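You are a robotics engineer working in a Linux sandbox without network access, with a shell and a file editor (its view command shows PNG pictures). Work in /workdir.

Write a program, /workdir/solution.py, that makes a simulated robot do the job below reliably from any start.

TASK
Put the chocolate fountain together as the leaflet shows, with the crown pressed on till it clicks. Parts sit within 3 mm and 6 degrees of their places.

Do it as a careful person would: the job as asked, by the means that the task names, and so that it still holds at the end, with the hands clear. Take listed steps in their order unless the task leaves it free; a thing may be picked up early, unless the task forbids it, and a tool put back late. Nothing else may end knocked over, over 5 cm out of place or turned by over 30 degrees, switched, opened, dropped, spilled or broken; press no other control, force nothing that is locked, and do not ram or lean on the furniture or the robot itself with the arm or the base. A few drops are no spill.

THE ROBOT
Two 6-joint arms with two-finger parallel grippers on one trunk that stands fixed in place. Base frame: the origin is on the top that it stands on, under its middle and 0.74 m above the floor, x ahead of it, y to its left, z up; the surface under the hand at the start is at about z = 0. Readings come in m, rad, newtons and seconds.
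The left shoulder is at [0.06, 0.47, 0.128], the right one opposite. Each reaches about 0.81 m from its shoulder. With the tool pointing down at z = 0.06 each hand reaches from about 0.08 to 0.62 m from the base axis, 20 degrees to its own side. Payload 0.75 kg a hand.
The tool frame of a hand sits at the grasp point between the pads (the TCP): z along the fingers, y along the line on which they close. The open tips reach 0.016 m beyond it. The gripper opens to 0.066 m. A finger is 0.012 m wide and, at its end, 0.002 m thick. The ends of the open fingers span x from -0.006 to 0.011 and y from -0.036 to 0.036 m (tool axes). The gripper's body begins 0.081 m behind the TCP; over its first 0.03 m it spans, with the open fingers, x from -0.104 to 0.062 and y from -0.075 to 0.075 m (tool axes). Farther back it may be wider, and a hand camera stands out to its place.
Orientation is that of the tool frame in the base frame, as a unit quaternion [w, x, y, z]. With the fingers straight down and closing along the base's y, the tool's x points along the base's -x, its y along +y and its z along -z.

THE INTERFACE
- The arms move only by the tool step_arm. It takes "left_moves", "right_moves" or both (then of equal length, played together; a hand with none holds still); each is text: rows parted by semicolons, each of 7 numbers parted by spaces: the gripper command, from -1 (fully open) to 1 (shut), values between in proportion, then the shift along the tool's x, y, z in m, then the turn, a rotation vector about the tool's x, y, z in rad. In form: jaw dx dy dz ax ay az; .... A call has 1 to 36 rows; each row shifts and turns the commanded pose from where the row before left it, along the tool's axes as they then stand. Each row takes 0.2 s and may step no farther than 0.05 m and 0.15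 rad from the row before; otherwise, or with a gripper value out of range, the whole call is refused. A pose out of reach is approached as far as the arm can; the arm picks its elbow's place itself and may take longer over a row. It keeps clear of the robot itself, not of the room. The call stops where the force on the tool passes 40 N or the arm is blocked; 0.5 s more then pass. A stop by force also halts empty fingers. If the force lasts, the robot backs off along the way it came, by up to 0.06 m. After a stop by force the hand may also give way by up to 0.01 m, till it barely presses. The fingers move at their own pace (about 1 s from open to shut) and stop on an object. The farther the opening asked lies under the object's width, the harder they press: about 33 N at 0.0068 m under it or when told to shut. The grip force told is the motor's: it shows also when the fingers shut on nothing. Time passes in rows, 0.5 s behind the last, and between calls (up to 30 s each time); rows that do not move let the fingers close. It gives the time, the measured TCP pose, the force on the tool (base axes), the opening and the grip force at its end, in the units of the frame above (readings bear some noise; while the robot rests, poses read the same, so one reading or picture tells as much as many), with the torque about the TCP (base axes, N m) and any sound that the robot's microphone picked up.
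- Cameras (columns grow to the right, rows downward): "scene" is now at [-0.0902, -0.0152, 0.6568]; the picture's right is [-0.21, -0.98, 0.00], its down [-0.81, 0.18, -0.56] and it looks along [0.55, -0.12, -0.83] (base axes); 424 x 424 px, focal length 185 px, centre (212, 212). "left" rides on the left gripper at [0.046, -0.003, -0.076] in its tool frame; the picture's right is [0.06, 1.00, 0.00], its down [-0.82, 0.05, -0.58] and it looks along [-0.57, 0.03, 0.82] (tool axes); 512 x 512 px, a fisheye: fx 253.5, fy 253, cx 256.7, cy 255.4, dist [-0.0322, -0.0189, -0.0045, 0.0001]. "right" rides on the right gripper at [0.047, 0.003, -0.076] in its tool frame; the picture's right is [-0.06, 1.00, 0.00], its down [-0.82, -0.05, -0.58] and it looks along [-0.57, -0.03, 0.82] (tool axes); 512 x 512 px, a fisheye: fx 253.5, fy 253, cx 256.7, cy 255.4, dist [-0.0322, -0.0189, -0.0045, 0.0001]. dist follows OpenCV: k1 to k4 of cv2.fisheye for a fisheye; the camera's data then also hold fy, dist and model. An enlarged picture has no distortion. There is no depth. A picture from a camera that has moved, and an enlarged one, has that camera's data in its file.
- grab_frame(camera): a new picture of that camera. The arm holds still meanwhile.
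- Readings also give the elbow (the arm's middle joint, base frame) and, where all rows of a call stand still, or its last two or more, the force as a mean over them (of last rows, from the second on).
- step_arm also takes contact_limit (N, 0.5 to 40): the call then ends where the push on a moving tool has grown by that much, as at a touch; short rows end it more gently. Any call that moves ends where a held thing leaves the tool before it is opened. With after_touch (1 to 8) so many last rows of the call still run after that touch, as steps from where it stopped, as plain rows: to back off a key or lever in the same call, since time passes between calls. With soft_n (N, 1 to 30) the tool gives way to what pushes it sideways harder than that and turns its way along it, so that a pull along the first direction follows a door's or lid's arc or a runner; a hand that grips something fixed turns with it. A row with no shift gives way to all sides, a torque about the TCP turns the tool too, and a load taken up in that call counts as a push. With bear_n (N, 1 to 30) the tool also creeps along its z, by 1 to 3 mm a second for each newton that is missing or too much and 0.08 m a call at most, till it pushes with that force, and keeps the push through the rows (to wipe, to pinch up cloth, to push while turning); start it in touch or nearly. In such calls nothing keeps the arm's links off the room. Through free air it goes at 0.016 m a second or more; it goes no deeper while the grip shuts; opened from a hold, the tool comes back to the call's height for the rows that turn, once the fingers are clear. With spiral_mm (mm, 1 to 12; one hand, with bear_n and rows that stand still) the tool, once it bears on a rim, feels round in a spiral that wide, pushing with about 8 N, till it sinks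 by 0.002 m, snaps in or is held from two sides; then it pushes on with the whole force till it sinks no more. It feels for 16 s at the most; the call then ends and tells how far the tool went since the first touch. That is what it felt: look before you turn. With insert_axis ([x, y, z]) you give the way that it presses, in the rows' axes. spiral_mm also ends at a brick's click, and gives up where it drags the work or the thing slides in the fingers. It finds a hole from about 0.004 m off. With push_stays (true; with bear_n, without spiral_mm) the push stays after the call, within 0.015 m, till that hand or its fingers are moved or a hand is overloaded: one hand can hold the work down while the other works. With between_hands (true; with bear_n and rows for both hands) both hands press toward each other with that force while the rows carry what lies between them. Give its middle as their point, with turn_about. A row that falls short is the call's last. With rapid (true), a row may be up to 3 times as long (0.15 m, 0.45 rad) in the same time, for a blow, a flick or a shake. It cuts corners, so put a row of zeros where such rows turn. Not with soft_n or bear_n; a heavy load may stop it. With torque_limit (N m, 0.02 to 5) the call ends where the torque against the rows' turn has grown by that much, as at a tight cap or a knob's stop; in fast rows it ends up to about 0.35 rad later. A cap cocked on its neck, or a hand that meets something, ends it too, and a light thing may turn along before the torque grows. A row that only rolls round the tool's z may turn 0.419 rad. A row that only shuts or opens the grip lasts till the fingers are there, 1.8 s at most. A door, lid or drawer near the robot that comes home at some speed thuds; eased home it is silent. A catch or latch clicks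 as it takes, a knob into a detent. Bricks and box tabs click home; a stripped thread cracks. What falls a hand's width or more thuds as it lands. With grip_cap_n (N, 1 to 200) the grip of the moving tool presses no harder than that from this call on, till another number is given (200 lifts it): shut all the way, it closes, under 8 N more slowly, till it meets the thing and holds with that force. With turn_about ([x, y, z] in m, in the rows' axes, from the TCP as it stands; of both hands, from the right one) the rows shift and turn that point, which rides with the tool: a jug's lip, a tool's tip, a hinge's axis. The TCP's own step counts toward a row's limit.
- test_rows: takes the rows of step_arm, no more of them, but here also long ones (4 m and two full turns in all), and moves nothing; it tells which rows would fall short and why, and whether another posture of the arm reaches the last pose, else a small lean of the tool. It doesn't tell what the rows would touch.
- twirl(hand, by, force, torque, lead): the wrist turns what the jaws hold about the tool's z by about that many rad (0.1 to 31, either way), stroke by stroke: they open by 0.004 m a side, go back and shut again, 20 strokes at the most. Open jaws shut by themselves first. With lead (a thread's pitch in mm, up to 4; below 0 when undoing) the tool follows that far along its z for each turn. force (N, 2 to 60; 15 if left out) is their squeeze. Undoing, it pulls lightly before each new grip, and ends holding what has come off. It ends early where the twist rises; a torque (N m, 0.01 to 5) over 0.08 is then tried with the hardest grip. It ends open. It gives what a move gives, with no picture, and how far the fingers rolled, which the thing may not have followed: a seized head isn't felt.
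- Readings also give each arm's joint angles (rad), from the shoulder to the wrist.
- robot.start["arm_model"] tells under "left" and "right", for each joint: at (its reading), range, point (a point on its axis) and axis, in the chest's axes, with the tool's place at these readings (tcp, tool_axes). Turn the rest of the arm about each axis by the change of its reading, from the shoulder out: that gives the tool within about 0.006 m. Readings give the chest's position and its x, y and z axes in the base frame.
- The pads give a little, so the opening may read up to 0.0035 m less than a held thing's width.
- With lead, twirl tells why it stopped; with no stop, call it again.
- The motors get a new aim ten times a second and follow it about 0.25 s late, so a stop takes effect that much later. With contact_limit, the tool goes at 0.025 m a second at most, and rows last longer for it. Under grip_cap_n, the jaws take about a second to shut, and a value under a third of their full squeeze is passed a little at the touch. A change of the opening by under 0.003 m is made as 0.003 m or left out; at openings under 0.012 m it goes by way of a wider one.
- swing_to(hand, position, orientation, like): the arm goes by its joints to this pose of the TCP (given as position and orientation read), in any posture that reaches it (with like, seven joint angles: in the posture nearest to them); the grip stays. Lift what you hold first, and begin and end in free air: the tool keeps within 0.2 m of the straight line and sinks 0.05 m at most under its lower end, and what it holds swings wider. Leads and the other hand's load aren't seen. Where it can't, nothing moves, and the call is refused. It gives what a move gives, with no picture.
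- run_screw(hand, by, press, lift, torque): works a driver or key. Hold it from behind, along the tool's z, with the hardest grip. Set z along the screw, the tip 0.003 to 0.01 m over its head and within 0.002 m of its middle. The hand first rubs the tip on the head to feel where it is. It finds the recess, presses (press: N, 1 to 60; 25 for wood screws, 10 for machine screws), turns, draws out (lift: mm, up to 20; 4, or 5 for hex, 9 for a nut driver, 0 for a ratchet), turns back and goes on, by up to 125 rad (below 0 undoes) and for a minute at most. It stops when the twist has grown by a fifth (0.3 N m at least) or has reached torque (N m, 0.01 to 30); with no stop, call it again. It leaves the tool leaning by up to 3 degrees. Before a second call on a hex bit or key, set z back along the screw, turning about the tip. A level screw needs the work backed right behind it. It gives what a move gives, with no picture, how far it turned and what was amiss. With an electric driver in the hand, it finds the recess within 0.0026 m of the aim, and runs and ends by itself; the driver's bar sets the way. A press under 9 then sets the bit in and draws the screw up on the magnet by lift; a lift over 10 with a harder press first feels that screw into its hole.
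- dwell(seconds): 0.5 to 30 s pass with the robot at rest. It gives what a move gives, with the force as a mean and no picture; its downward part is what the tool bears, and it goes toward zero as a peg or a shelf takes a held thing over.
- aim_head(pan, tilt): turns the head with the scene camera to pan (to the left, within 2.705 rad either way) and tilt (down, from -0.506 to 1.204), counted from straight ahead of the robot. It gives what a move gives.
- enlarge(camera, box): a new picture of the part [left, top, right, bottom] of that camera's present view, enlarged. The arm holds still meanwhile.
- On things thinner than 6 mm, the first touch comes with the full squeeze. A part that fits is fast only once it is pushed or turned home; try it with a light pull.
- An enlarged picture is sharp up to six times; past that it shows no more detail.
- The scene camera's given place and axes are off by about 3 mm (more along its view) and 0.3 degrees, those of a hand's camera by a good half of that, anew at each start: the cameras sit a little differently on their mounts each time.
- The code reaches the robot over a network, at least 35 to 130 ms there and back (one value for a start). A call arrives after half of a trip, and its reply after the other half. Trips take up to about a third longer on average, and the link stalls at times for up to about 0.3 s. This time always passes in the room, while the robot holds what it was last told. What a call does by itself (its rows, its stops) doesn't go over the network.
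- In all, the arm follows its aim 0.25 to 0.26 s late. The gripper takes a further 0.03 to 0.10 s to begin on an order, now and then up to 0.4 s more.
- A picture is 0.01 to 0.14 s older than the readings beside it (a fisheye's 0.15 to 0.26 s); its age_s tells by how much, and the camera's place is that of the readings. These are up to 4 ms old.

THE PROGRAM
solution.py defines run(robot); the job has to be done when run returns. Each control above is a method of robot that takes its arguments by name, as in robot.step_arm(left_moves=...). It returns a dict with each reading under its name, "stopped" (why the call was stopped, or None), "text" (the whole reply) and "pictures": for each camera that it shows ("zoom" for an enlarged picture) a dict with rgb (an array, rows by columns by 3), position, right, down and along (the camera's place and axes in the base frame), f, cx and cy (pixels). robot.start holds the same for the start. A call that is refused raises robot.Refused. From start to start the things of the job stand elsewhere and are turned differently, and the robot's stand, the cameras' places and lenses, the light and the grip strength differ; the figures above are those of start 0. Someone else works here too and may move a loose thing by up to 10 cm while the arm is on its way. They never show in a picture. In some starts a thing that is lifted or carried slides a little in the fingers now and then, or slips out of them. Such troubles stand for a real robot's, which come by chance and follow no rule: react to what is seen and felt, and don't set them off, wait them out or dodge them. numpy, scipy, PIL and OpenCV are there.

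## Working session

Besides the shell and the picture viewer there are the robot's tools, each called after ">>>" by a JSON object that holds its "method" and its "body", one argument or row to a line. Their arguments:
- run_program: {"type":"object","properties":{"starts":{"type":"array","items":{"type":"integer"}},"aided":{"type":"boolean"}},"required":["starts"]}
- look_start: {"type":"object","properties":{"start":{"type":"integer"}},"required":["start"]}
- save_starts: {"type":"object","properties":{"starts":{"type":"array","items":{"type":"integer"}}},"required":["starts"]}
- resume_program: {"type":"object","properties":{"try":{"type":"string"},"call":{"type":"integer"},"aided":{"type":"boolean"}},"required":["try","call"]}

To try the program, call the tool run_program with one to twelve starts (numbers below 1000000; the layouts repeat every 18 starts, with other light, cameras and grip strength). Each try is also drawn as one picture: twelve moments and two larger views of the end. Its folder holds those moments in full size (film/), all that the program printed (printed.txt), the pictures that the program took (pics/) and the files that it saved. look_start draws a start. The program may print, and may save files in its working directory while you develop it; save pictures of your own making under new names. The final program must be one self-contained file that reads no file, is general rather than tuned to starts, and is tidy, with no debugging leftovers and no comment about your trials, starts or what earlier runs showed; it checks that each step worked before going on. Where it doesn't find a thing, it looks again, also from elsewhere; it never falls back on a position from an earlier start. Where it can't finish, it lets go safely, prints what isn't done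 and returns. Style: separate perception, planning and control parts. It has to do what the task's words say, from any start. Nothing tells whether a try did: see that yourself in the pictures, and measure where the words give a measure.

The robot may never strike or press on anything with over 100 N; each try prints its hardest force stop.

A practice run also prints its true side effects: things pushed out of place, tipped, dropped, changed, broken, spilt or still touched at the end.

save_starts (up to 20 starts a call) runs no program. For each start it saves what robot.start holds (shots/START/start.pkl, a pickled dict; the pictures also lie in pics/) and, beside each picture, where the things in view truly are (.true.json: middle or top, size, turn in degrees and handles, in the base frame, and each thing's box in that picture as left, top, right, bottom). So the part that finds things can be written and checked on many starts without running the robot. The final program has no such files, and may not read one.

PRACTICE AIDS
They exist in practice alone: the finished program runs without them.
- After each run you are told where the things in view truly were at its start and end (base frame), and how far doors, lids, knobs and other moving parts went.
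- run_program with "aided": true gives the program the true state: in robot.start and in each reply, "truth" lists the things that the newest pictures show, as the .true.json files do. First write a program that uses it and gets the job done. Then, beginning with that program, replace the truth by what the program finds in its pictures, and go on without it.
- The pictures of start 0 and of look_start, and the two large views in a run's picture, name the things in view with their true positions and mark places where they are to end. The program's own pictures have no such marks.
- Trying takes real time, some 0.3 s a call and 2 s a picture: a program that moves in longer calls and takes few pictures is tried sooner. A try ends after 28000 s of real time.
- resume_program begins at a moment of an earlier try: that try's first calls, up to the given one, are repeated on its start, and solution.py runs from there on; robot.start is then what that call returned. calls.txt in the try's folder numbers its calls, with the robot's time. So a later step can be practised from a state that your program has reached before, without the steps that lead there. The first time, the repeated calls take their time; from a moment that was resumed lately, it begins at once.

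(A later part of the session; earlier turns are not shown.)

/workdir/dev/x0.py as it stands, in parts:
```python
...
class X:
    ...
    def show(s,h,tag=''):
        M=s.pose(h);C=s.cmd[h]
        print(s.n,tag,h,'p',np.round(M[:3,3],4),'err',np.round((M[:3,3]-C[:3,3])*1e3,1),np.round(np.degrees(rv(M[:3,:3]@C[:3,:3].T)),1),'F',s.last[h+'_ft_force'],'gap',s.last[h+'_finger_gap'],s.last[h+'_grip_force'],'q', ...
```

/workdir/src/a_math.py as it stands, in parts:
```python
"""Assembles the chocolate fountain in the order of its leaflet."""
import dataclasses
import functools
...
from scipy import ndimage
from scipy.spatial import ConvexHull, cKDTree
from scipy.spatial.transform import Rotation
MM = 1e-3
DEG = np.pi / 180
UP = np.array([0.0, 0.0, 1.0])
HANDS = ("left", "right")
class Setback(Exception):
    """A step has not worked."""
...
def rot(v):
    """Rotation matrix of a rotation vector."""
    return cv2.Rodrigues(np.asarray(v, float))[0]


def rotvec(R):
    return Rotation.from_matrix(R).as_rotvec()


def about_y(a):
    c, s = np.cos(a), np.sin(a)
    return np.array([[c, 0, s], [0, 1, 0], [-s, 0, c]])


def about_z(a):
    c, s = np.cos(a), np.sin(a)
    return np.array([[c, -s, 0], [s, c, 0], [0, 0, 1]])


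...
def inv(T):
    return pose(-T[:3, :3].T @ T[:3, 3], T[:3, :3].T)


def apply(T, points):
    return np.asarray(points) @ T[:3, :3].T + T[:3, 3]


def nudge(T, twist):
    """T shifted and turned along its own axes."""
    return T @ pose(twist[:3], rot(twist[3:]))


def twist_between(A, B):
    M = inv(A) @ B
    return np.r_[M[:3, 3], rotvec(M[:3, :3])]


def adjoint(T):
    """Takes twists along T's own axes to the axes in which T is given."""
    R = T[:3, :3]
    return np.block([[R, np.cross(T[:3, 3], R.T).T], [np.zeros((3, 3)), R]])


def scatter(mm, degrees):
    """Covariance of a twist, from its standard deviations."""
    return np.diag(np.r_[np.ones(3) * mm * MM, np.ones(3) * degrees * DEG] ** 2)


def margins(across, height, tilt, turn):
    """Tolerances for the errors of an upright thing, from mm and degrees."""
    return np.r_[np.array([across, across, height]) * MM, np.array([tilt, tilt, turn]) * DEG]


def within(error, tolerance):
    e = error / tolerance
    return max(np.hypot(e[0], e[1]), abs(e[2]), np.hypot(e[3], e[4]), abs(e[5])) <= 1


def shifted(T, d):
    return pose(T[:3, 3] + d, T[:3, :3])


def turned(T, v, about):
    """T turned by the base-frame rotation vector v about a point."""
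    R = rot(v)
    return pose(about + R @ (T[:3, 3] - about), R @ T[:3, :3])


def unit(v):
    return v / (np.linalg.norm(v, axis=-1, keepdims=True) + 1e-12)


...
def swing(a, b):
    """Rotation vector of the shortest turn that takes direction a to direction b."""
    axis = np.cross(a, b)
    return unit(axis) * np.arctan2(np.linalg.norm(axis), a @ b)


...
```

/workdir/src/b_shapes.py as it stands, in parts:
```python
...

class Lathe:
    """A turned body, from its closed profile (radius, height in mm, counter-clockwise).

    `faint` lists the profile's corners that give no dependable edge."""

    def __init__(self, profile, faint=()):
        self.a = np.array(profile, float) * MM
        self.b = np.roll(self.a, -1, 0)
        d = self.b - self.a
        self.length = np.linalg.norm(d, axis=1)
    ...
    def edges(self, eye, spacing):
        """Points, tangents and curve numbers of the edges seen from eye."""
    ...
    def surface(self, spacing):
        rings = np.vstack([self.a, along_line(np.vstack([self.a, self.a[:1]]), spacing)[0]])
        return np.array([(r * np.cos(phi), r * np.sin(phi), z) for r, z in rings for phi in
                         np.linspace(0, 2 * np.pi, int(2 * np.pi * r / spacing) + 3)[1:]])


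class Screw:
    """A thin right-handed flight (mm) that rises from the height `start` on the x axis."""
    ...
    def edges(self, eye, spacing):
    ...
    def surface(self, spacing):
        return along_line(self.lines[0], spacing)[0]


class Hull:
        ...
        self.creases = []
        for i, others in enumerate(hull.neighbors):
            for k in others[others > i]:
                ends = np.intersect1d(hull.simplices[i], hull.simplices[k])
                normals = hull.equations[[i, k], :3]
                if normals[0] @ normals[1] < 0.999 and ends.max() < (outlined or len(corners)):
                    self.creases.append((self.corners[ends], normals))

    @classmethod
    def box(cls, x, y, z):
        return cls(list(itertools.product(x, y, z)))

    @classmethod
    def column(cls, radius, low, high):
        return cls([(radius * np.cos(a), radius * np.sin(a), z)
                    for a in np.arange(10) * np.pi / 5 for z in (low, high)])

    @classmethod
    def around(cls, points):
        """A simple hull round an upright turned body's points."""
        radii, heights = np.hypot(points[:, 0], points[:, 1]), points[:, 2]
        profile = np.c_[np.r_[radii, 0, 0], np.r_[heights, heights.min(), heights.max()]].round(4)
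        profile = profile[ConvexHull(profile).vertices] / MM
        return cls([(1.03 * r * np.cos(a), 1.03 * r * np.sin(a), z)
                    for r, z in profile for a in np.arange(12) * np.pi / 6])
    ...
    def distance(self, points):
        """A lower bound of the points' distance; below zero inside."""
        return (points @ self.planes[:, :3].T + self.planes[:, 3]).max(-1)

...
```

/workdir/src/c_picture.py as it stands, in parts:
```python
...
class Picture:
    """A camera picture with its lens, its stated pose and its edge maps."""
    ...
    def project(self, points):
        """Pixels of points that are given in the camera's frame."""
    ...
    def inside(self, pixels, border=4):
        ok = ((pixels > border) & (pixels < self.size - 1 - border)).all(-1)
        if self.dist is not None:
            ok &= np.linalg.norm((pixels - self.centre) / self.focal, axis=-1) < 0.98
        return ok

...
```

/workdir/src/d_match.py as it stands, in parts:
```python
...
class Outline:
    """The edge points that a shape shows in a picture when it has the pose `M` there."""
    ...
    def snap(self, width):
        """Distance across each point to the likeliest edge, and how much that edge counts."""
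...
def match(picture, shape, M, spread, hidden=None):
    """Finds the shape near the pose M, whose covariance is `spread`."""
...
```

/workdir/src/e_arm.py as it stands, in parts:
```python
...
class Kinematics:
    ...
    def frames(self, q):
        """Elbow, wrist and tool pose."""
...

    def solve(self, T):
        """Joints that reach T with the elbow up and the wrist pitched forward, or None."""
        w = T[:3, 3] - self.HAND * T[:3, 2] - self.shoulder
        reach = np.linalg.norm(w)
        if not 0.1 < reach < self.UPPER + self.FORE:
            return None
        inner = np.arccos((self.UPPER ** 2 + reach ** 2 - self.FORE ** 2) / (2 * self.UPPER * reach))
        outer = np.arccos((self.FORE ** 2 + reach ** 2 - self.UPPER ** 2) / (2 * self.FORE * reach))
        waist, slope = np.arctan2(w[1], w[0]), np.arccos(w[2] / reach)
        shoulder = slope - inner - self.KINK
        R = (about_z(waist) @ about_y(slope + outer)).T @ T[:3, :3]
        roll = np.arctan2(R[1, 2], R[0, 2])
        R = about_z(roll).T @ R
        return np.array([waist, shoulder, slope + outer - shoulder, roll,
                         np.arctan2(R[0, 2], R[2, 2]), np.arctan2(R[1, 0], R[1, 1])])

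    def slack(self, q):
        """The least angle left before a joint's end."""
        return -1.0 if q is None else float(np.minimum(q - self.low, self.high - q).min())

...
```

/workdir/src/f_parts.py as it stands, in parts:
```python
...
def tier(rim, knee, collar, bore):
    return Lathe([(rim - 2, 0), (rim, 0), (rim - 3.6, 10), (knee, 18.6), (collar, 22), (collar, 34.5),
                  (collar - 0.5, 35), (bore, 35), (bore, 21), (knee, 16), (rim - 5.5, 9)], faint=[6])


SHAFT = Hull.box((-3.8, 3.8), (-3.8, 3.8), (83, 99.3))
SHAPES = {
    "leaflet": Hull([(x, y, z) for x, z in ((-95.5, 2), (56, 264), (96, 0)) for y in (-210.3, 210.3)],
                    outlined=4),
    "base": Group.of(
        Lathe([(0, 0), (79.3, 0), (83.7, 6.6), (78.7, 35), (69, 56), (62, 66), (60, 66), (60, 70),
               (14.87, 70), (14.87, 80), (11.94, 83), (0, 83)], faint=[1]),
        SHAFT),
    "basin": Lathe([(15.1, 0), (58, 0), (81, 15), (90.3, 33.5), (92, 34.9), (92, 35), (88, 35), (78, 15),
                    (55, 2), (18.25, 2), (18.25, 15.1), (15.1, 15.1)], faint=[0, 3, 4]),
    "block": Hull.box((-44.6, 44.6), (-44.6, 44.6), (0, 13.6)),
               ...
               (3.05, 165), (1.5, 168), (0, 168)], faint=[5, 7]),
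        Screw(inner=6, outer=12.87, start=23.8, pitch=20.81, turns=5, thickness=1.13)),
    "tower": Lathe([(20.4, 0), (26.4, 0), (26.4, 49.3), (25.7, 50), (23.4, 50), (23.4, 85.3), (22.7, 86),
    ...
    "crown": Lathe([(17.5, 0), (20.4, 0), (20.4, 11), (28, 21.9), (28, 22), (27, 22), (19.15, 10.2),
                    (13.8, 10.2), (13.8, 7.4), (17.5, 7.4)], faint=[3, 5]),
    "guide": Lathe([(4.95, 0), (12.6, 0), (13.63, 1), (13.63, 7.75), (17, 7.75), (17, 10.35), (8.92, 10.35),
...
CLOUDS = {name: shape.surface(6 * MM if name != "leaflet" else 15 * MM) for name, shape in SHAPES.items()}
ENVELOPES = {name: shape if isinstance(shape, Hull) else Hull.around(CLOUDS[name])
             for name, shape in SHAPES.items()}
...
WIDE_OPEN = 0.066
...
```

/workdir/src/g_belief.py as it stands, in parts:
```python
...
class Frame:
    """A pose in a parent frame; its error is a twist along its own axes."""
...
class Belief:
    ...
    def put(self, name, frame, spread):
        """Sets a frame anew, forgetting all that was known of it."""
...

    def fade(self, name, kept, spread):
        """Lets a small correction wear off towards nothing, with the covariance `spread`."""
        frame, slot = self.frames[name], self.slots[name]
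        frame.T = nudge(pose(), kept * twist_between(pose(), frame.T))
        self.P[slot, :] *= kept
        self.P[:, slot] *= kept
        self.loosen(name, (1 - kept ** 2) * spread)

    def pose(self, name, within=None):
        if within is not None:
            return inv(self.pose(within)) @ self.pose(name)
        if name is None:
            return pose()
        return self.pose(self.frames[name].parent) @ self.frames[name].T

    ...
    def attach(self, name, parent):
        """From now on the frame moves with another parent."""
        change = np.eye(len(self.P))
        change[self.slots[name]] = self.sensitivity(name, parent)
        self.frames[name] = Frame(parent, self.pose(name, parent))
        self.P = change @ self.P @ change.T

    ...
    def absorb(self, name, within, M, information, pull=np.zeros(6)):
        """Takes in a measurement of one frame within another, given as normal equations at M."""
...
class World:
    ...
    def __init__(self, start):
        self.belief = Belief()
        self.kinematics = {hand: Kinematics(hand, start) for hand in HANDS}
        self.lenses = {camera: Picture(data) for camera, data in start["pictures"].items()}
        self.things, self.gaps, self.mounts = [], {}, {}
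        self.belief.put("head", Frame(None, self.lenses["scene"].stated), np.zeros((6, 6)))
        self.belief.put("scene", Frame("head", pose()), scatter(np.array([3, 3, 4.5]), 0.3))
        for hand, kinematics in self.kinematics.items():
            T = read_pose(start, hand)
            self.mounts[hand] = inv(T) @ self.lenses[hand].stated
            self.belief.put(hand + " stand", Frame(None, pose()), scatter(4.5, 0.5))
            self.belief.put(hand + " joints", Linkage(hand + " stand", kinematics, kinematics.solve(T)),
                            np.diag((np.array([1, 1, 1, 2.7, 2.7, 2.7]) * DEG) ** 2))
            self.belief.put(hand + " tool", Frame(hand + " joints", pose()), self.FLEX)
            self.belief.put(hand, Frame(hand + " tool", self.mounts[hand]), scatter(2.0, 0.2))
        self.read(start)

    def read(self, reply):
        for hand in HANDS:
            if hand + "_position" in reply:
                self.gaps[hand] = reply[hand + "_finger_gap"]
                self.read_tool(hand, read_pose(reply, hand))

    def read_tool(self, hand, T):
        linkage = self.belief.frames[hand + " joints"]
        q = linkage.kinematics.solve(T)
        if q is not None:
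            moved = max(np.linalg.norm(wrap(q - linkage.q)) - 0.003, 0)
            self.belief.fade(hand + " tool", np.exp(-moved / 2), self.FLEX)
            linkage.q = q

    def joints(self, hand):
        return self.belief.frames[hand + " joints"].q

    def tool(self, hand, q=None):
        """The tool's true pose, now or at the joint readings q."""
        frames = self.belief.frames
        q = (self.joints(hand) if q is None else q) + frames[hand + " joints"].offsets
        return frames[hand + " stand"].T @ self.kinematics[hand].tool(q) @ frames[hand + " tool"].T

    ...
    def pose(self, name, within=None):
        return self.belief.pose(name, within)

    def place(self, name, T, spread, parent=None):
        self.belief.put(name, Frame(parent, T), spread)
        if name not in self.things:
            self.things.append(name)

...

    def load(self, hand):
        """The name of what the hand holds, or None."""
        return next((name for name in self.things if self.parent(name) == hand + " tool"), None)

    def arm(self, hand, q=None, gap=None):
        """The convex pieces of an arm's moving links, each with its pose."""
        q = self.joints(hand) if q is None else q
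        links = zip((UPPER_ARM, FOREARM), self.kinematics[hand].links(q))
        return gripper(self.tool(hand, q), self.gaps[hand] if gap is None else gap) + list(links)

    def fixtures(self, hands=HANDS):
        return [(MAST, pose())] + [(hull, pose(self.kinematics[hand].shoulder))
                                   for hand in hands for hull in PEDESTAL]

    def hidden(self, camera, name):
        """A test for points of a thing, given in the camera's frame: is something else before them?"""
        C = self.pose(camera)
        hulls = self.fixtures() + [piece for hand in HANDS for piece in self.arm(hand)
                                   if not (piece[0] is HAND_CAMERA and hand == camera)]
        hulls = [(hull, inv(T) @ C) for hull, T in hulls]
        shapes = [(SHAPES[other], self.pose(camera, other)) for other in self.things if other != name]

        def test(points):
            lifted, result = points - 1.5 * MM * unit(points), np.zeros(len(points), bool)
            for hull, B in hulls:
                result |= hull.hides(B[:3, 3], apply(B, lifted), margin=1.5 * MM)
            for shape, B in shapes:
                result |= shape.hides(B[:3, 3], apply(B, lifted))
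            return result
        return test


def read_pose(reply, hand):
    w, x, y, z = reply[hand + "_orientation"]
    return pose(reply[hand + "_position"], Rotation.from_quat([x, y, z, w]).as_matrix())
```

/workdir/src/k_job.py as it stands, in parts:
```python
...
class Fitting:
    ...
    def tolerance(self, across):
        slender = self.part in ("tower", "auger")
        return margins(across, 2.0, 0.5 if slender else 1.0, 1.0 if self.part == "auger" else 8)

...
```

View /workdir/pics/m.png

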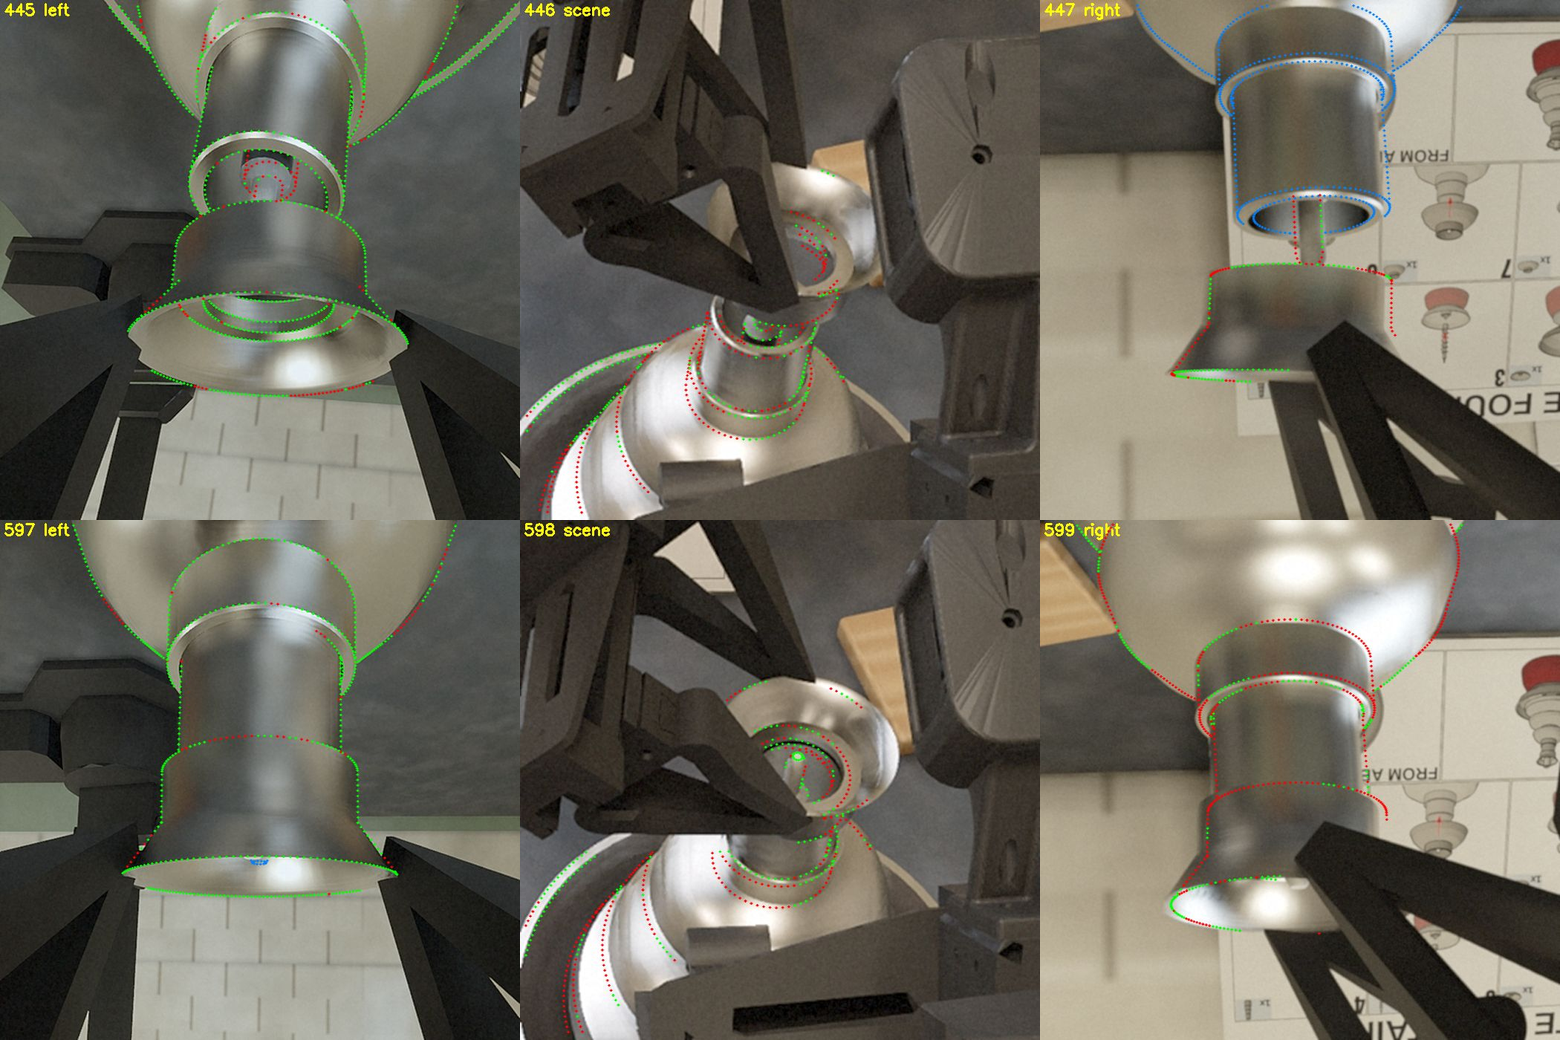

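```bash
cd /workdir; cp -r src src_012; python - <<'E'
import re
def sub(f,a,b,n=1):
    s=open(f).read(); assert s.count(a)>=1,(f,a); open(f,'w').write(s.replace(a,b) if n==0 else s.replace(a,b,n))
# kinematics
sub('src/e_arm.py','''    def solve(self, T):
''','''    def weight(self, q):
        """The torque of the links' weight about each joint (kg m)."""
        elbow, wrist, T = self.frames(q)
        lumps = ((1.5, elbow, 2), (1.0, wrist, 3), (1.2, T[:3, 3] - 0.13 * T[:3, 2], 6))
        return sum(-mass * self.jacobian(q, at)[2] * (np.arange(6) < borne) for mass, at, borne in lumps)

    def solve(self, T):
''')
# parts
sub('src/f_parts.py','(bore, 35), (bore, 21), (knee, 16)','(bore, 35), (bore, 20), (knee, 16)')
sub('src/f_parts.py','(83, 99.3))','(87, 103.3))')
sub('src/f_parts.py','''Lathe([(0, 0), (79.3, 0), (83.7, 6.6), (78.7, 35), (69, 56), (62, 66), (60, 66), (60, 70),
               (14.87, 70), (14.87, 80), (11.94, 83), (0, 83)], faint=[1]),''','''Lathe([(0, 4), (79.3, 4), (83.7, 10.6), (78.7, 39), (69, 60), (62, 70), (60, 70), (60, 74),
               (14.87, 74), (14.87, 84), (11.94, 87), (0, 87)], faint=[1]),''')
sub('src/f_parts.py','(55, 2), (18.25, 2), (18.25, 15.1)','(55, 2.8), (18.25, 2.8), (18.25, 15.1)')
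sub('src/f_parts.py','''SHAPES = {
''','''FLIGHT = Screw(inner=6, outer=12.87, start=23.8, pitch=20.81, turns=5, thickness=1.13)
SHAPES = {
''')
sub('src/f_parts.py','''        Screw(inner=6, outer=12.87, start=23.8, pitch=20.81, turns=5, thickness=1.13)),''','''        FLIGHT),''')
sub('src/f_parts.py','(13.8, 7.4), (17.5, 7.4)','(13.8, 7), (17.5, 7)')
# belief
sub('src/g_belief.py','''    def fade(self, name, kept, spread):
        """Lets a small correction wear off towards nothing, with the covariance `spread`."""
        frame, slot = self.frames[name], self.slots[name]
        frame.T = nudge(pose(), kept * twist_between(pose(), frame.T))
''','''    def fade(self, name, kept, spread, rest=pose()):
        """Lets a frame stray back towards the pose `rest`, round which it has the covariance `spread`."""
        frame, slot = self.frames[name], self.slots[name]
        frame.T = nudge(rest, kept * twist_between(rest, frame.T))
''')
s=open('src/g_belief.py').read()
a=s.index('    def place(self, name, T, spread, parent=None):');b=s.index('    def load(self, hand):')
s=s[:a]+'''    def place(self, name, T, parent=None):
        """Takes a thing to be about at T in the frame `parent`."""
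        upright = T[2, 2] > 0.99
        self.belief.put(name, Frame(parent, T), scatter(0.3, [0.15, 0.15, 0]) * (1 if upright else 25))
        self.loosen(name, 2)
        if name not in self.things:
            self.things.append(name)

    def forget(self, name):
        if name in self.things:
            self.belief.attach(name, None)
            self.things.remove(name)

    def leeway(self, name):
        """The covariance of a little shift of a thing: on the table, on another or between the pads."""
        frame, middle = self.belief.frames[name], SHAPES[name].middle
        if frame.parent is None:
            axes, spread = pose(middle, frame.T[:3, :3].T), scatter([2.2, 2.2, 0], [0, 0, 2.2])
        elif frame.parent in SHAPES:
            axes, spread = pose(middle), scatter(0.5, 0.7)
        else:
            axes, spread = inv(frame.T) @ pose((0, 0, 0.01)), scatter([1, 0.25, 1], [0.5, 2, 0.5])
        A = adjoint(axes)
        A[5] *= not isinstance(SHAPES[name], Lathe)
        return A @ spread @ A.T

    def loosen(self, name, size):
        """Allows for a shift of a thing by so many times its leeway."""
        self.belief.loosen(name, size ** 2 * self.leeway(name))

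    def parent(self, name):
        return self.belief.frames[name].parent

    def root(self, name):
        """The lowest thing of the pile that this one is in."""
        return self.root(self.parent(name)) if self.parent(name) in SHAPES else name

    def pile(self, root):
        """A thing and all that it carries."""
        return [name for name in self.things if self.root(name) == root]

'''+s[b:]
s=s.replace('scatter(np.array([3, 3, 4.5]), 0.3)','scatter([3, 3, 4.5], 0.3)')
s=s.replace('self.things, self.gaps, self.mounts = [], {}, {}','self.things, self.gaps, self.angles, self.mounts = [], {}, {}, {}')
s=s.replace('''                self.gaps[hand] = reply[hand + "_finger_gap"]
''','''                self.gaps[hand], self.angles[hand] = reply[hand + "_finger_gap"], reply[hand + "_joint angles"]
''')
open('src/g_belief.py','w').write(s)
sub('src/b_shapes.py','''    @classmethod
    def around(cls, points):
        """A simple hull round an upright turned body's points."""
        radii, heights = np.hypot(points[:, 0], points[:, 1]), points[:, 2]
        profile = np.c_[np.r_[radii, 0, 0], np.r_[heights, heights.min(), heights.max()]].round(4)
        profile = profile[ConvexHull(profile).vertices] / MM
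        return cls([(1.03 * r * np.cos(a), 1.03 * r * np.sin(a), z)
                    for r, z in profile for a in np.arange(12) * np.pi / 6])
''','''    @classmethod
    def around(cls, points):
        """A simple hull round an upright turned body's points."""
        return cls([(1.03 * r * np.cos(a), 1.03 * r * np.sin(a), z)
                    for r, z in convex_profile(points) / MM for a in np.arange(12) * np.pi / 6])
''')
sub('src/b_shapes.py','''class Lathe:
''','''def convex_profile(points):
    """Radii and heights, counter-clockwise, of the convex turned body that holds the points."""
    radii, heights = np.hypot(points[:, 0], points[:, 1]), points[:, 2]
    profile = np.c_[np.r_[radii, 0, 0], np.r_[heights, heights.min(), heights.max()]].round(4)
    return profile[ConvexHull(profile).vertices]


class Lathe:
''')
sub('src/a_math.py','from scipy.spatial import ConvexHull, cKDTree','from scipy.spatial import ConvexHull')
E
cat > src/h_eyes.py <<'E'
# ======================================================================================
# Perception: taking pictures, measuring things in them, and finding things
# ======================================================================================

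def cylinder(T, radius, low, high):
    """Points round the z axis of T that frame a view; sizes in mm."""
    return apply(T, MM * np.array([(radius * np.cos(a), radius * np.sin(a), z)
                                   for a in np.arange(8) * np.pi / 4 for z in (low, high)]))


class Eyes:
    """Takes enlarged pictures and tells the belief what they show."""

    LEAST_SUPPORT, FAIR_SUPPORT, GOOD_SUPPORT = 0.3, 0.45, 0.55
    JOLT = 5.0

    def __init__(self, link):
        self.link, self.world, self.belief = link, link.world, link.world.belief

    def aim_head(self, pan, tilt):
        self.link.call("aim_head", pan=pan, tilt=tilt)
        self.world.lenses["scene"] = self.grab("scene")
        self.belief.frames["head"].T = self.world.lenses["scene"].stated

    def grab(self, camera):
        return Picture(self.link.call("grab_frame", camera=camera)["pictures"][camera])

    def enlarge(self, camera, box):
        reply = self.link.call("enlarge", camera=camera, box=[int(v) for v in box])
        data = reply["pictures"]["zoom"]
        if camera in HANDS:
            self.world.read_tool(camera, Picture(data).stated @ inv(self.world.mounts[camera]))
        return data

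    def view(self, camera, points, doubt=0.0):
        """An enlarged picture that frames these points, or None if they are out of view."""
        lens = self.world.lenses[camera]
        seen = apply(inv(self.world.pose(camera)), points)
        pixels = lens.project(seen)
        pixels = pixels[lens.inside(pixels, 0) & (seen[:, 2] > 0.02)]
        if len(pixels) < 0.3 * len(points):
            return None
        border = 3 + 2.5 * doubt * lens.focal[0] / np.linalg.norm(seen.mean(0))
        side = np.clip(np.ptp(pixels, axis=0).max() + 2 * border, lens.size[0] / 7, 0.62 * lens.size[0])
        corner = np.clip((pixels.min(0) + pixels.max(0) - side) / 2, 0, lens.size - side)
        if lens.dist is not None:
            off = corner + side / 2 - lens.centre
            room = max(1.15 * lens.focal[0] - 0.707 * side, 0)
            corner -= off * max(1 - room / (np.linalg.norm(off) + 1e-9), 0)
        corner, side = np.rint(corner), np.floor(side)
        self.belief.loosen(camera + " tool" if camera in HANDS else camera, scatter(0.2, 0.02))
        return Picture(self.enlarge(camera, np.r_[corner, corner + side]))

    def panorama(self, points, tile=106):
        """The scene camera's view of these points, pieced together from enlarged pictures."""
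        lens = self.world.lenses["scene"]
        pixels = np.clip(lens.project(apply(inv(self.world.pose("scene")), points)), 0, lens.size)
        counts = np.clip(np.ceil(np.ptp(pixels, axis=0) / tile), 1, lens.size // tile).astype(int)
        corner = (pixels.min(0) + pixels.max(0) - counts * tile) / 2
        corner = np.rint(np.clip(corner, 0, lens.size - counts * tile))
        tiles = [[self.enlarge("scene", np.tile(corner + tile * np.array([i, k]), 2) + (0, 0, tile, tile))
                  for i in range(counts[0])] for k in range(counts[1])]
        return Picture({**tiles[0][0], "rgb": np.vstack([np.hstack([t["rgb"] for t in row]) for row in tiles])})

    def points(self, *names):
        return np.vstack([apply(self.world.pose(name), CLOUDS[name][::7]) for name in names])

    def outline(self, picture, camera, name, gap=5.0):
        """The edges that a thing is expected to show."""
        return Outline(picture, SHAPES[name], self.world.pose(name, camera), self.world.hidden(camera, name), gap)

    def in_view(self, camera, name):
        return self.outline(self.world.lenses[camera], camera, name, gap=1.5).share > 0.4

    def doubt(self, name, camera):
        """The standard deviation of a thing's place across the camera's line of sight."""
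        at = adjoint(pose(-SHAPES[name].middle))[:3]
        eye = unit(self.world.pose(camera, name)[:3, 3] - SHAPES[name].middle)
        at = (np.eye(3) - np.outer(eye, eye)) @ at
        return np.sqrt(np.linalg.eigvalsh(at @ self.belief.spread(name, camera) @ at.T)[-1])

    def fit(self, picture, camera, name, leap=0):
        """The thing's outline in the picture, if need be after a leap with that covariance."""
        found = match(picture, SHAPES[name], self.world.pose(name, camera),
                      self.belief.spread(name, camera) + leap, self.world.hidden(camera, name))
        return found if found and found.length > 50 and found.surprise < 5 else None

    def believe(self, camera, name, found):
        """Takes in a fit, allowing for the errors of the shape that do not average out."""
        middle = found.outline.points.mean(0)
        sight = middle - inv(found.M)[:3, 3]
        noise = scatter(0.05 + 0.25 / found.outline.scale / MM, 0.12)
        noise[:3, :3] += 0.003 ** 2 * np.outer(sight, sight)
        noise = adjoint(pose(middle)) @ noise @ adjoint(pose(middle)).T
        soften = np.linalg.inv(np.eye(6) + found.information @ noise)
        self.belief.absorb(name, camera, found.M, soften @ found.information, soften @ found.pull)

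    def measure(self, picture, camera, name, wary=True):
        """Fits one thing and returns the share of its outline that is borne out. If that is poor, a
        wary look allows for a jolt of the thing and of what carries it."""
        world = self.world
        found = self.fit(picture, camera, name)
        support = found.support if found else 0
        if wary and support < self.GOOD_SUPPORT:
            movers = {mover: adjoint(world.pose(mover, name)) for mover in (name, world.root(name))}
            leap = self.JOLT ** 2 * sum(A @ world.leeway(mover) @ A.T for mover, A in movers.items())
            wider = self.fit(picture, camera, name, leap)
            if wider and wider.length > 150 and wider.support > max(support + 0.1, self.FAIR_SUPPORT):
                for mover in movers:
                    world.loosen(mover, self.JOLT)
                found, support = wider, wider.support
        if support < self.LEAST_SUPPORT:
            return 0
        self.believe(camera, name, found)
        return support

    def look(self, camera, names, frame=None):
        """Measures the things in one picture, which frames the first of them unless other points
        are given. Returns how well it bears out each of those that it shows."""
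        frame = self.points(names[0]) if frame is None else frame
        picture = self.view(camera, frame, max(self.doubt(name, camera) for name in names))
        if picture is None:
            return {}
        sizes = {name: len(self.outline(picture, camera, name)) for name in names}
        shown = sorted((name for name in names if sizes[name] >= 12), key=lambda name: -sizes[name])
        chief = names[:1] + [name for name in shown if name != names[0]][:1]
        supports = {name: self.measure(picture, camera, name, name in chief and sizes[name] > 30) for name in shown}
        return {name: support for name, support in supports.items() if support}

    def find_turn(self, camera, name, feature, period):
        """Finds how a thing that is round but for one feature is turned about its axis."""
        picture = self.view(camera, apply(self.world.pose(name), feature.surface(10 * MM)))
        if picture is None:
            return
        for other in self.world.pile(self.world.root(name)):
            self.measure(picture, camera, other, wary=False)
        M, hidden = self.world.pose(name, camera), self.world.hidden(camera, name)
        turns = [pose(R=about_z(a)) for a in np.arange(0, period, 4 * DEG)]
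        outlines = [Outline(picture, feature, M @ turn, hidden, gap=2) for turn in turns]
        scores = [outline.snap(outline.grain)[1].mean() if len(outline) else 0 for outline in outlines]
        if max(scores) > self.LEAST_SUPPORT:
            self.belief.turn(name, turns[np.argmax(scores)])
            self.belief.loosen(name, scatter(0, [0, 0, 4]))


def standing(name, height=0.0):
    """The poses in which a thing may stand upright at the origin."""
    turns = {"leaflet": range(-24, 25, 3), "block": range(0, 90, 9), "auger": range(0, 360, 90)}
    return [pose((0, 0, height), about_z(a * DEG)) for a in turns.get(name, [0])]


def fallen(name):
    """The poses in which a turned part may lie on the table, its middle over the origin."""
    profile, middle, rests = convex_profile(CLOUDS[name]), SHAPES[name].middle, []
    for a, b in zip(profile, np.roll(profile, -1, 0)):
        down = unit(np.array([b[1] - a[1], 0, a[0] - b[0]]))
        under = (middle[[0, 2]] - a) @ (b - a) / ((b - a) @ (b - a))
        if down[2] > 0.999:
            rests.append(pose(UP * a[1], about_y(np.pi)))
        elif down[0] > 0.05 and -0.25 < under < 1.25:
            R = rot(swing(down, -UP))
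            T = pose(UP * (a @ down[[0, 2]]) - (R @ middle) * (1, 1, 0), R)
            count = int(np.clip(ENVELOPES[name].reach * down[0] / MM, 12, 72))
            rests += [pose(R=about_z(turn)) @ T @ spin for spin in standing(name)
                      for turn in np.arange(count) * 2 * np.pi / count]
    return rests


class Finder:
    """Searches for things, by sweeping their outlines over a wide picture."""

    TABLE = np.array([[-0.12, -0.7], [0.74, 0.7]])
    CELL = 0.1

    def __init__(self, eyes):
        self.eyes, self.world = eyes, eyes.world

    def region(self, point, reach):
        return np.clip(point[:2] + reach * np.array([[-1], [1]]), *self.TABLE)

    def overview(self, camera, region):
        if camera in HANDS:
            return self.eyes.grab(camera)
        (x0, y0), (x1, y1) = region
        return self.eyes.panorama(np.array([(x, y, z) for x, z in ((max(x0, -0.02), 0), (x1, 0), (x1, 0.25))
                                            for y in (y0, y1)]))

    def vacant(self, name, T, but):
        """Whether a thing could rest at T without passing through another."""
        points = apply(T, CLOUDS[name][::5])
        others = [(apply(self.world.pose(other), CLOUDS[other][::5]), ENVELOPES[other], self.world.pose(other))
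                  for other in self.world.things if other not in but]
        return (all(np.mean(hull.distance(apply(inv(B), points)) < -3 * MM) < 0.05
                    for hull, B in [other[1:] for other in others] + self.world.fixtures()))

    def sweep(self, picture, camera, name, rests, region, but, keep=6):
        """The poses on the table at which the thing's outline meets most edges."""
        C, hidden, found = inv(self.world.pose(camera)), self.world.hidden(camera, *but), []
        cells = itertools.product(*(np.arange(a + self.CELL / 2, b + self.CELL / 2, self.CELL)
                                    for a, b in region.T))
        for (x, y), rest in itertools.product(cells, rests):
            T = shifted(rest, (x, y, 0))
            outline = Outline(picture, SHAPES[name], C @ T, gap=4, most=90, border=-60)
            if len(outline) < 12:
                continue
            reach = 2.0 if name != "leaflet" else 4.0
            steps = np.linspace(-0.5, 0.5, int(self.CELL * outline.scale / (1.3 * reach)) + 2) * self.CELL
            shifts = np.array(list(itertools.product(steps, steps, [0])))
            seen = apply(C @ T, outline.points) + (shifts @ C[:3, :3].T)[:, None]
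            scores = picture.score(picture.project(seen), outline.normals, reach).mean(1)
            found.append((scores.max(), shifted(T, shifts[scores.argmax()])))
        chosen = []
        for _, T in sorted(found, key=lambda item: -item[0]):
            fresh = all(np.abs(twist_between(B, T) / margins(15, 15, 12, 12)).max() > 1 for B in chosen)
            if fresh and self.vacant(name, T, but) and hidden(apply(C @ T, CLOUDS[name][::11])).mean() < 0.7:
                chosen.append(T)
                if len(chosen) == keep:
                    break
        return chosen

    def choose(self, picture, camera, name, candidates, parent=None, mover=None):
        """Believes the thing to have the pose, among the candidates in the frame `parent`, that the
        picture and then a closer one bear out, if there is one. `mover` is what carries it there."""
        world, eyes, ranked = self.world, self.eyes, []
        offset = world.pose(mover, name) if mover else pose()
        mover = mover or name
        before = world.belief.frames[mover] if mover in world.things else None
        for T in candidates:
            world.place(mover, T @ offset, parent)
            found = eyes.fit(picture, camera, name)
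            if found:
                ranked.append((found.support * found.outline.share ** 0.2, T, found))
        for score, T, found in sorted(ranked, key=lambda item: -item[0])[:2]:
            if score > eyes.FAIR_SUPPORT - 0.03:
                world.place(mover, T @ offset, parent)
                eyes.believe(camera, name, found)
                if eyes.look(camera, [name]).get(name, 0) > eyes.FAIR_SUPPORT - 0.03:
                    return True
        if before:
            world.place(mover, before.T, before.parent)
        else:
            world.forget(mover)
        return False

    def on_table(self, picture, camera, name, rests, region, mover=None):
        """Finds a thing in one of these ways to rest, within a region of the table."""
        but = {name, *self.world.pile(mover or name)}
        return self.choose(picture, camera, name, self.sweep(picture, camera, name, rests, region, but), None, mover)

    def on_thing(self, camera, name, carrier, heights):
        """Finds a part upright on the axis of another thing, at one of these heights (mm)."""
        if carrier not in self.world.things:
            return False
        candidates = [T for height in heights for T in standing(name, height * MM)]
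        frame = np.vstack([apply(self.world.pose(carrier) @ T, CLOUDS[name][::7]) for T in candidates])
        picture = self.eyes.view(camera, frame, 3 * MM)
        return picture is not None and self.choose(picture, camera, name, candidates, carrier)

    def in_hand(self, hand, name):
        """Finds a held part that has swung round between the pads."""
        G = self.world.pose(name, hand + " tool")
        candidates = [turned(G, (0, a * DEG, 0), np.array([0, 0, 0.01])) for a in range(-80, 81, 8)]
        return self.choose(self.eyes.grab(hand), hand, name, candidates, hand + " tool")


E
python - <<'E'
def sub(f,a,b):
    s=open(f).read(); assert s.count(a)==1,(f,a); open(f,'w').write(s.replace(a,b))
sub('/workdir/src/h_eyes.py','''        others = [(apply(self.world.pose(other), CLOUDS[other][::5]), ENVELOPES[other], self.world.pose(other))
                  for other in self.world.things if other not in but]
        return (all(np.mean(hull.distance(apply(inv(B), points)) < -3 * MM) < 0.05
                    for hull, B in [other[1:] for other in others] + self.world.fixtures()))
''','''        others = [(ENVELOPES[other], self.world.pose(other)) for other in self.world.things if other not in but]
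        return all(np.mean(hull.distance(apply(inv(B), points)) < -3 * MM) < 0.05
                   for hull, B in others + self.world.fixtures())
''')
sub('/workdir/src/g_belief.py','''    def hidden(self, camera, name):
        """A test for points of a thing, given in the camera's frame: is something else before them?"""''','''    def hidden(self, camera, *names):
        """A test for points of these things, given in the camera's frame: is something else before them?"""''')
sub('/workdir/src/g_belief.py','for other in self.things if other != name]','for other in self.things if other not in names]')
E
cat > src/i_servo.py <<'E'
# ======================================================================================
# Control: the link to the robot, and an arm with its soft, sticking joints
# ======================================================================================

class Link:
    """Passes calls to the robot and their readings to the world."""

    def __init__(self, robot, world):
        self.robot, self.world, self.reply = robot, world, robot.start
        self.clicks = 0

    def call(self, control, **arguments):
        try:
            self.reply = getattr(self.robot, control)(**arguments)
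        except self.robot.Refused as refusal:
            raise Setback(f"{control} was refused: {refusal}") from refusal
        self.world.read(self.reply)
        self.clicks += "click" in self.reply["text"]
        return self.reply


class Arm:
    """Moves one arm. A joint sags under the links' weight and rests anywhere within a dead band
    round that; an offset and the sizes of both are learnt as it moves, and added to the commands."""

    GIVE = np.array([0, -0.8, -1.0, -4.0, -4.0, 0]) * DEG
    BAND = np.array([0.28, 0.24, 0.25, 0.17, 0.17, 0.2]) * DEG
    JITTER = np.array([0.06, 0.1, 0.14, 0.1, 0.12, 0.1]) * DEG
    DRIFT = np.array([0.04, 0.12, 0.12, 0.12, 0.12, 0.08]) * DEG
    STIFFNESS = np.array([110.0, 200.0, 300.0, 50.0, 70.0, 25.0])
    SUBSETS = [np.array(s) for s in itertools.product((False, True), repeat=6)]

    def __init__(self, link, hand):
        self.link, self.world, self.hand = link, link.world, hand
        self.kinematics = self.world.kinematics[hand]
        self.command, self.adrift = read_pose(link.reply, hand), True
        self.jaw = -1.0
        self.gains = np.tile([0.0, 1.0, 1.0], (6, 1))
        self.doubt = np.array([np.diag([2 * drift, 0.2, 0.25]) ** 2 for drift in self.DRIFT])

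    @property
    def q(self):
        return self.world.joints(self.hand)

    def effects(self, q, ways):
        sag = self.GIVE * self.kinematics.weight(q)
        return np.c_[np.ones(6), sag, ways * (self.BAND + 0.4 * np.abs(sag))]

    def aim(self, q, ways=0):
        """The commanded pose that brings the joints to q when they turn these ways."""
        return self.kinematics.tool(q + (self.effects(q, ways) * self.gains).sum(1))

    def play(self, commands):
        """Commands these tool poses, one a row. If the robot cuts them short, it also changes its
        command, which rows only add to: the arm is then adrift."""
        commands = self.within_row_limits(commands)
        for first in range(0, len(commands), 36):
            rows = []
            for T in commands[first:first + 36]:
                rows.append(" ".join(f"{v:.6f}" for v in (self.jaw, *twist_between(self.command, T))))
                self.command = T
            reply = self.link.call("step_arm", **{self.hand + "_moves": ";".join(rows)})
            if reply["stopped"] or "out of reach" in reply["text"]:
                self.command, self.adrift = read_pose(reply, self.hand), True
                if "left the tool" in (reply["stopped"] or ""):
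                    self.world.forget(self.world.load(self.hand))
                raise Setback(f"the {self.hand} arm stopped short: {reply['stopped'] or 'out of reach'}")

    def within_row_limits(self, commands):
        result, before = [], self.command
        for T in commands:
            twist = twist_between(before, T)
            count = int(max(np.linalg.norm(twist[:3]) / 0.049, np.linalg.norm(twist[3:]) / 0.148)) + 1
            result += [nudge(before, twist * k / count) for k in range(1, count)] + [T]
            before = T
        return result

    def anchor(self):
        """Gives an arm that is adrift a command that is known outright, where it stands."""
        if self.adrift:
            T = self.aim(self.q)
            x, y, z, w = Rotation.from_matrix(T[:3, :3]).as_quat().tolist()
            with contextlib.suppress(Setback):
                self.link.call("swing_to", hand=self.hand, position=T[:3, 3].tolist(), orientation=[w, x, y, z],
                               like=list(self.world.angles[self.hand]))
                self.command, self.adrift = T, False

    def relax(self):
        """Ends any push, leaving the arm where it is."""
        self.play([self.aim(self.q)])

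    def push(self, q, force, point):
        """Bears with that force on a point (base frame) that the tool touches at the joint readings q."""
        bent = q + self.kinematics.jacobian(q, point)[:3].T @ force / self.STIFFNESS
        twist = twist_between(self.command, self.aim(bent))
        self.play([nudge(self.command, twist * share) for share in (0.25, 0.5, 0.75, 1, 1, 1)])

    def pace(self, corners, stride):
        """Joint readings for rows along a polyline of them, easing in and out of each piece."""
        rows = []
        for a, b in zip(corners, corners[1:]):
            poses = [self.kinematics.tool(q) for q in np.linspace(a, b, 9)]
            moves = np.array([twist_between(A, B) for A, B in zip(poses, poses[1:])])
            size = max(8 * np.linalg.norm(moves[:, :3], axis=1).max() / stride,
                       8 * np.linalg.norm(moves[:, 3:], axis=1).max() / 0.11, np.abs(b - a).max() / 0.15)
            count = int(np.ceil(size * 1.25 + 1e-6))
            t = np.arange(1, count + 1) / count
            rows += [a + s * (b - a) for s in t - 0.25 * np.sin(2 * np.pi * t) / (2 * np.pi)]
        return np.array(rows)

    def follow(self, waypoints, stride=0.035, touching=False):
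        """Goes through the joint readings. Joints that move are pulled through their dead bands."""
        start, goal = self.q, waypoints[-1]
        rows = self.pace([start] + list(waypoints), stride)
        ways = np.sign(np.diff(np.vstack([start, rows]), axis=0).round(7))
        commands = [self.aim(q, way) for q, way in zip(rows, ways)]
        self.play(commands + [commands[-1]] * 3 + [self.aim(goal)])
        self.doubt[:, 0, 0] += self.DRIFT ** 2 * min(np.linalg.norm(goal - start) / 0.5 + 0.03, 1.5)
        if not touching:
            self.learn(goal, start, ways[-1])

    def learn(self, goal, start, ways):
        effects = self.effects(goal, ways)
        for j in np.flatnonzero(ways):
            miss, h = goal[j] - self.q[j], effects[j]
            if ways[j] * (self.q[j] - start[j]) < 0.03 * DEG:
                miss += ways[j] * self.JITTER[j]
            gain = self.doubt[j] @ h / (h @ self.doubt[j] @ h + self.JITTER[j] ** 2)
            self.gains[j] += gain * np.clip(miss, -0.6 * DEG, 0.6 * DEG)
            self.doubt[j] -= np.outer(gain, h @ self.doubt[j])
        self.gains = np.clip(self.gains, (-0.9 * DEG, 0.3, 0.4), (0.9 * DEG, 2.0, 2.0))

    def error(self, goal, point, q=None):
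        """How far a point of the tool, and the tool's axes, are from where the pose `goal` has them."""
        T = self.world.tool(self.hand, q)
        return np.r_[apply(goal, point) - apply(T, point), rotvec(goal[:3, :3] @ T[:3, :3].T)]

    def thrifty(self, goal, point, tolerance):
        """Joint readings that bring the tool to `goal`. Each joint that moves adds some jitter, so
        those that are not needed stay put."""
        def jacobian(q):
            T, bare = self.world.tool(self.hand, q), self.kinematics.tool(q)
            return self.kinematics.jacobian(q, bare[:3, 3] + T[:3, :3] @ point) / tolerance[:, None]

        A, miss = jacobian(self.q), self.error(goal, point) / tolerance

        def cost(used):
            rest = miss - A[:, used] @ np.linalg.lstsq(A[:, used], miss, rcond=None)[0]
            return rest @ rest + 0.5 * ((A[:, used] * self.JITTER[used]) ** 2).sum()

        used, q = min(self.SUBSETS[1:], key=cost), self.q.copy()
        for _ in range(3):
            q[used] += np.linalg.lstsq(jacobian(q)[:, used], self.error(goal, point, q) / tolerance,
                                       rcond=None)[0]
        return q

    def step(self, goal, tolerance=margins(1, 1.5, 1, 3), point=np.zeros(3), stride=0.01, touching=False):
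        """One straight move of the tool to the pose `goal`, aimed with that point of the tool."""
        T = self.world.tool(self.hand)
        twist = twist_between(T, goal)
        count = int(np.linalg.norm(twist[:3]) / 0.03) + 1
        waypoints = [self.world.solve(self.hand, nudge(T, twist * k / count)) for k in range(1, count + 1)]
        if any(self.kinematics.slack(q) < 0 or np.abs(q - self.q).max() > 1 for q in waypoints):
            raise Setback(f"a pose is beyond the {self.hand} arm")
        self.follow(waypoints if count > 1 else [self.thrifty(goal, point, tolerance)], stride, touching)

    def settle(self, goal, tolerance, point=np.zeros(3), tries=4):
        """Steps towards `goal` until the readings agree with it."""
        for _ in range(tries):
            if within(self.error(goal, point), tolerance):
                break
            self.step(goal, tolerance, point)

    def set_jaw(self, gap):
        """Opens or shuts the fingers to a gap; at zero they squeeze with all their force."""
        jaw = float(np.clip(1 - 2 * gap / WIDE_OPEN, -1, 1))
        if jaw != self.jaw:
            self.jaw = jaw
            self.play([self.command])
            self.doubt[:, 0, 0] += self.DRIFT ** 2


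E
sed -i 's/^import dataclasses$/import contextlib\nimport dataclasses/' src/a_math.py; head -12 src/a_math.py
```

```text
"""Assembles the chocolate fountain in the order of its leaflet."""
import contextlib
import dataclasses
import functools
import heapq
import itertools

import cv2
import numpy as np
from scipy import ndimage
from scipy.spatial import ConvexHull
from scipy.spatial.transform import Rotation
```

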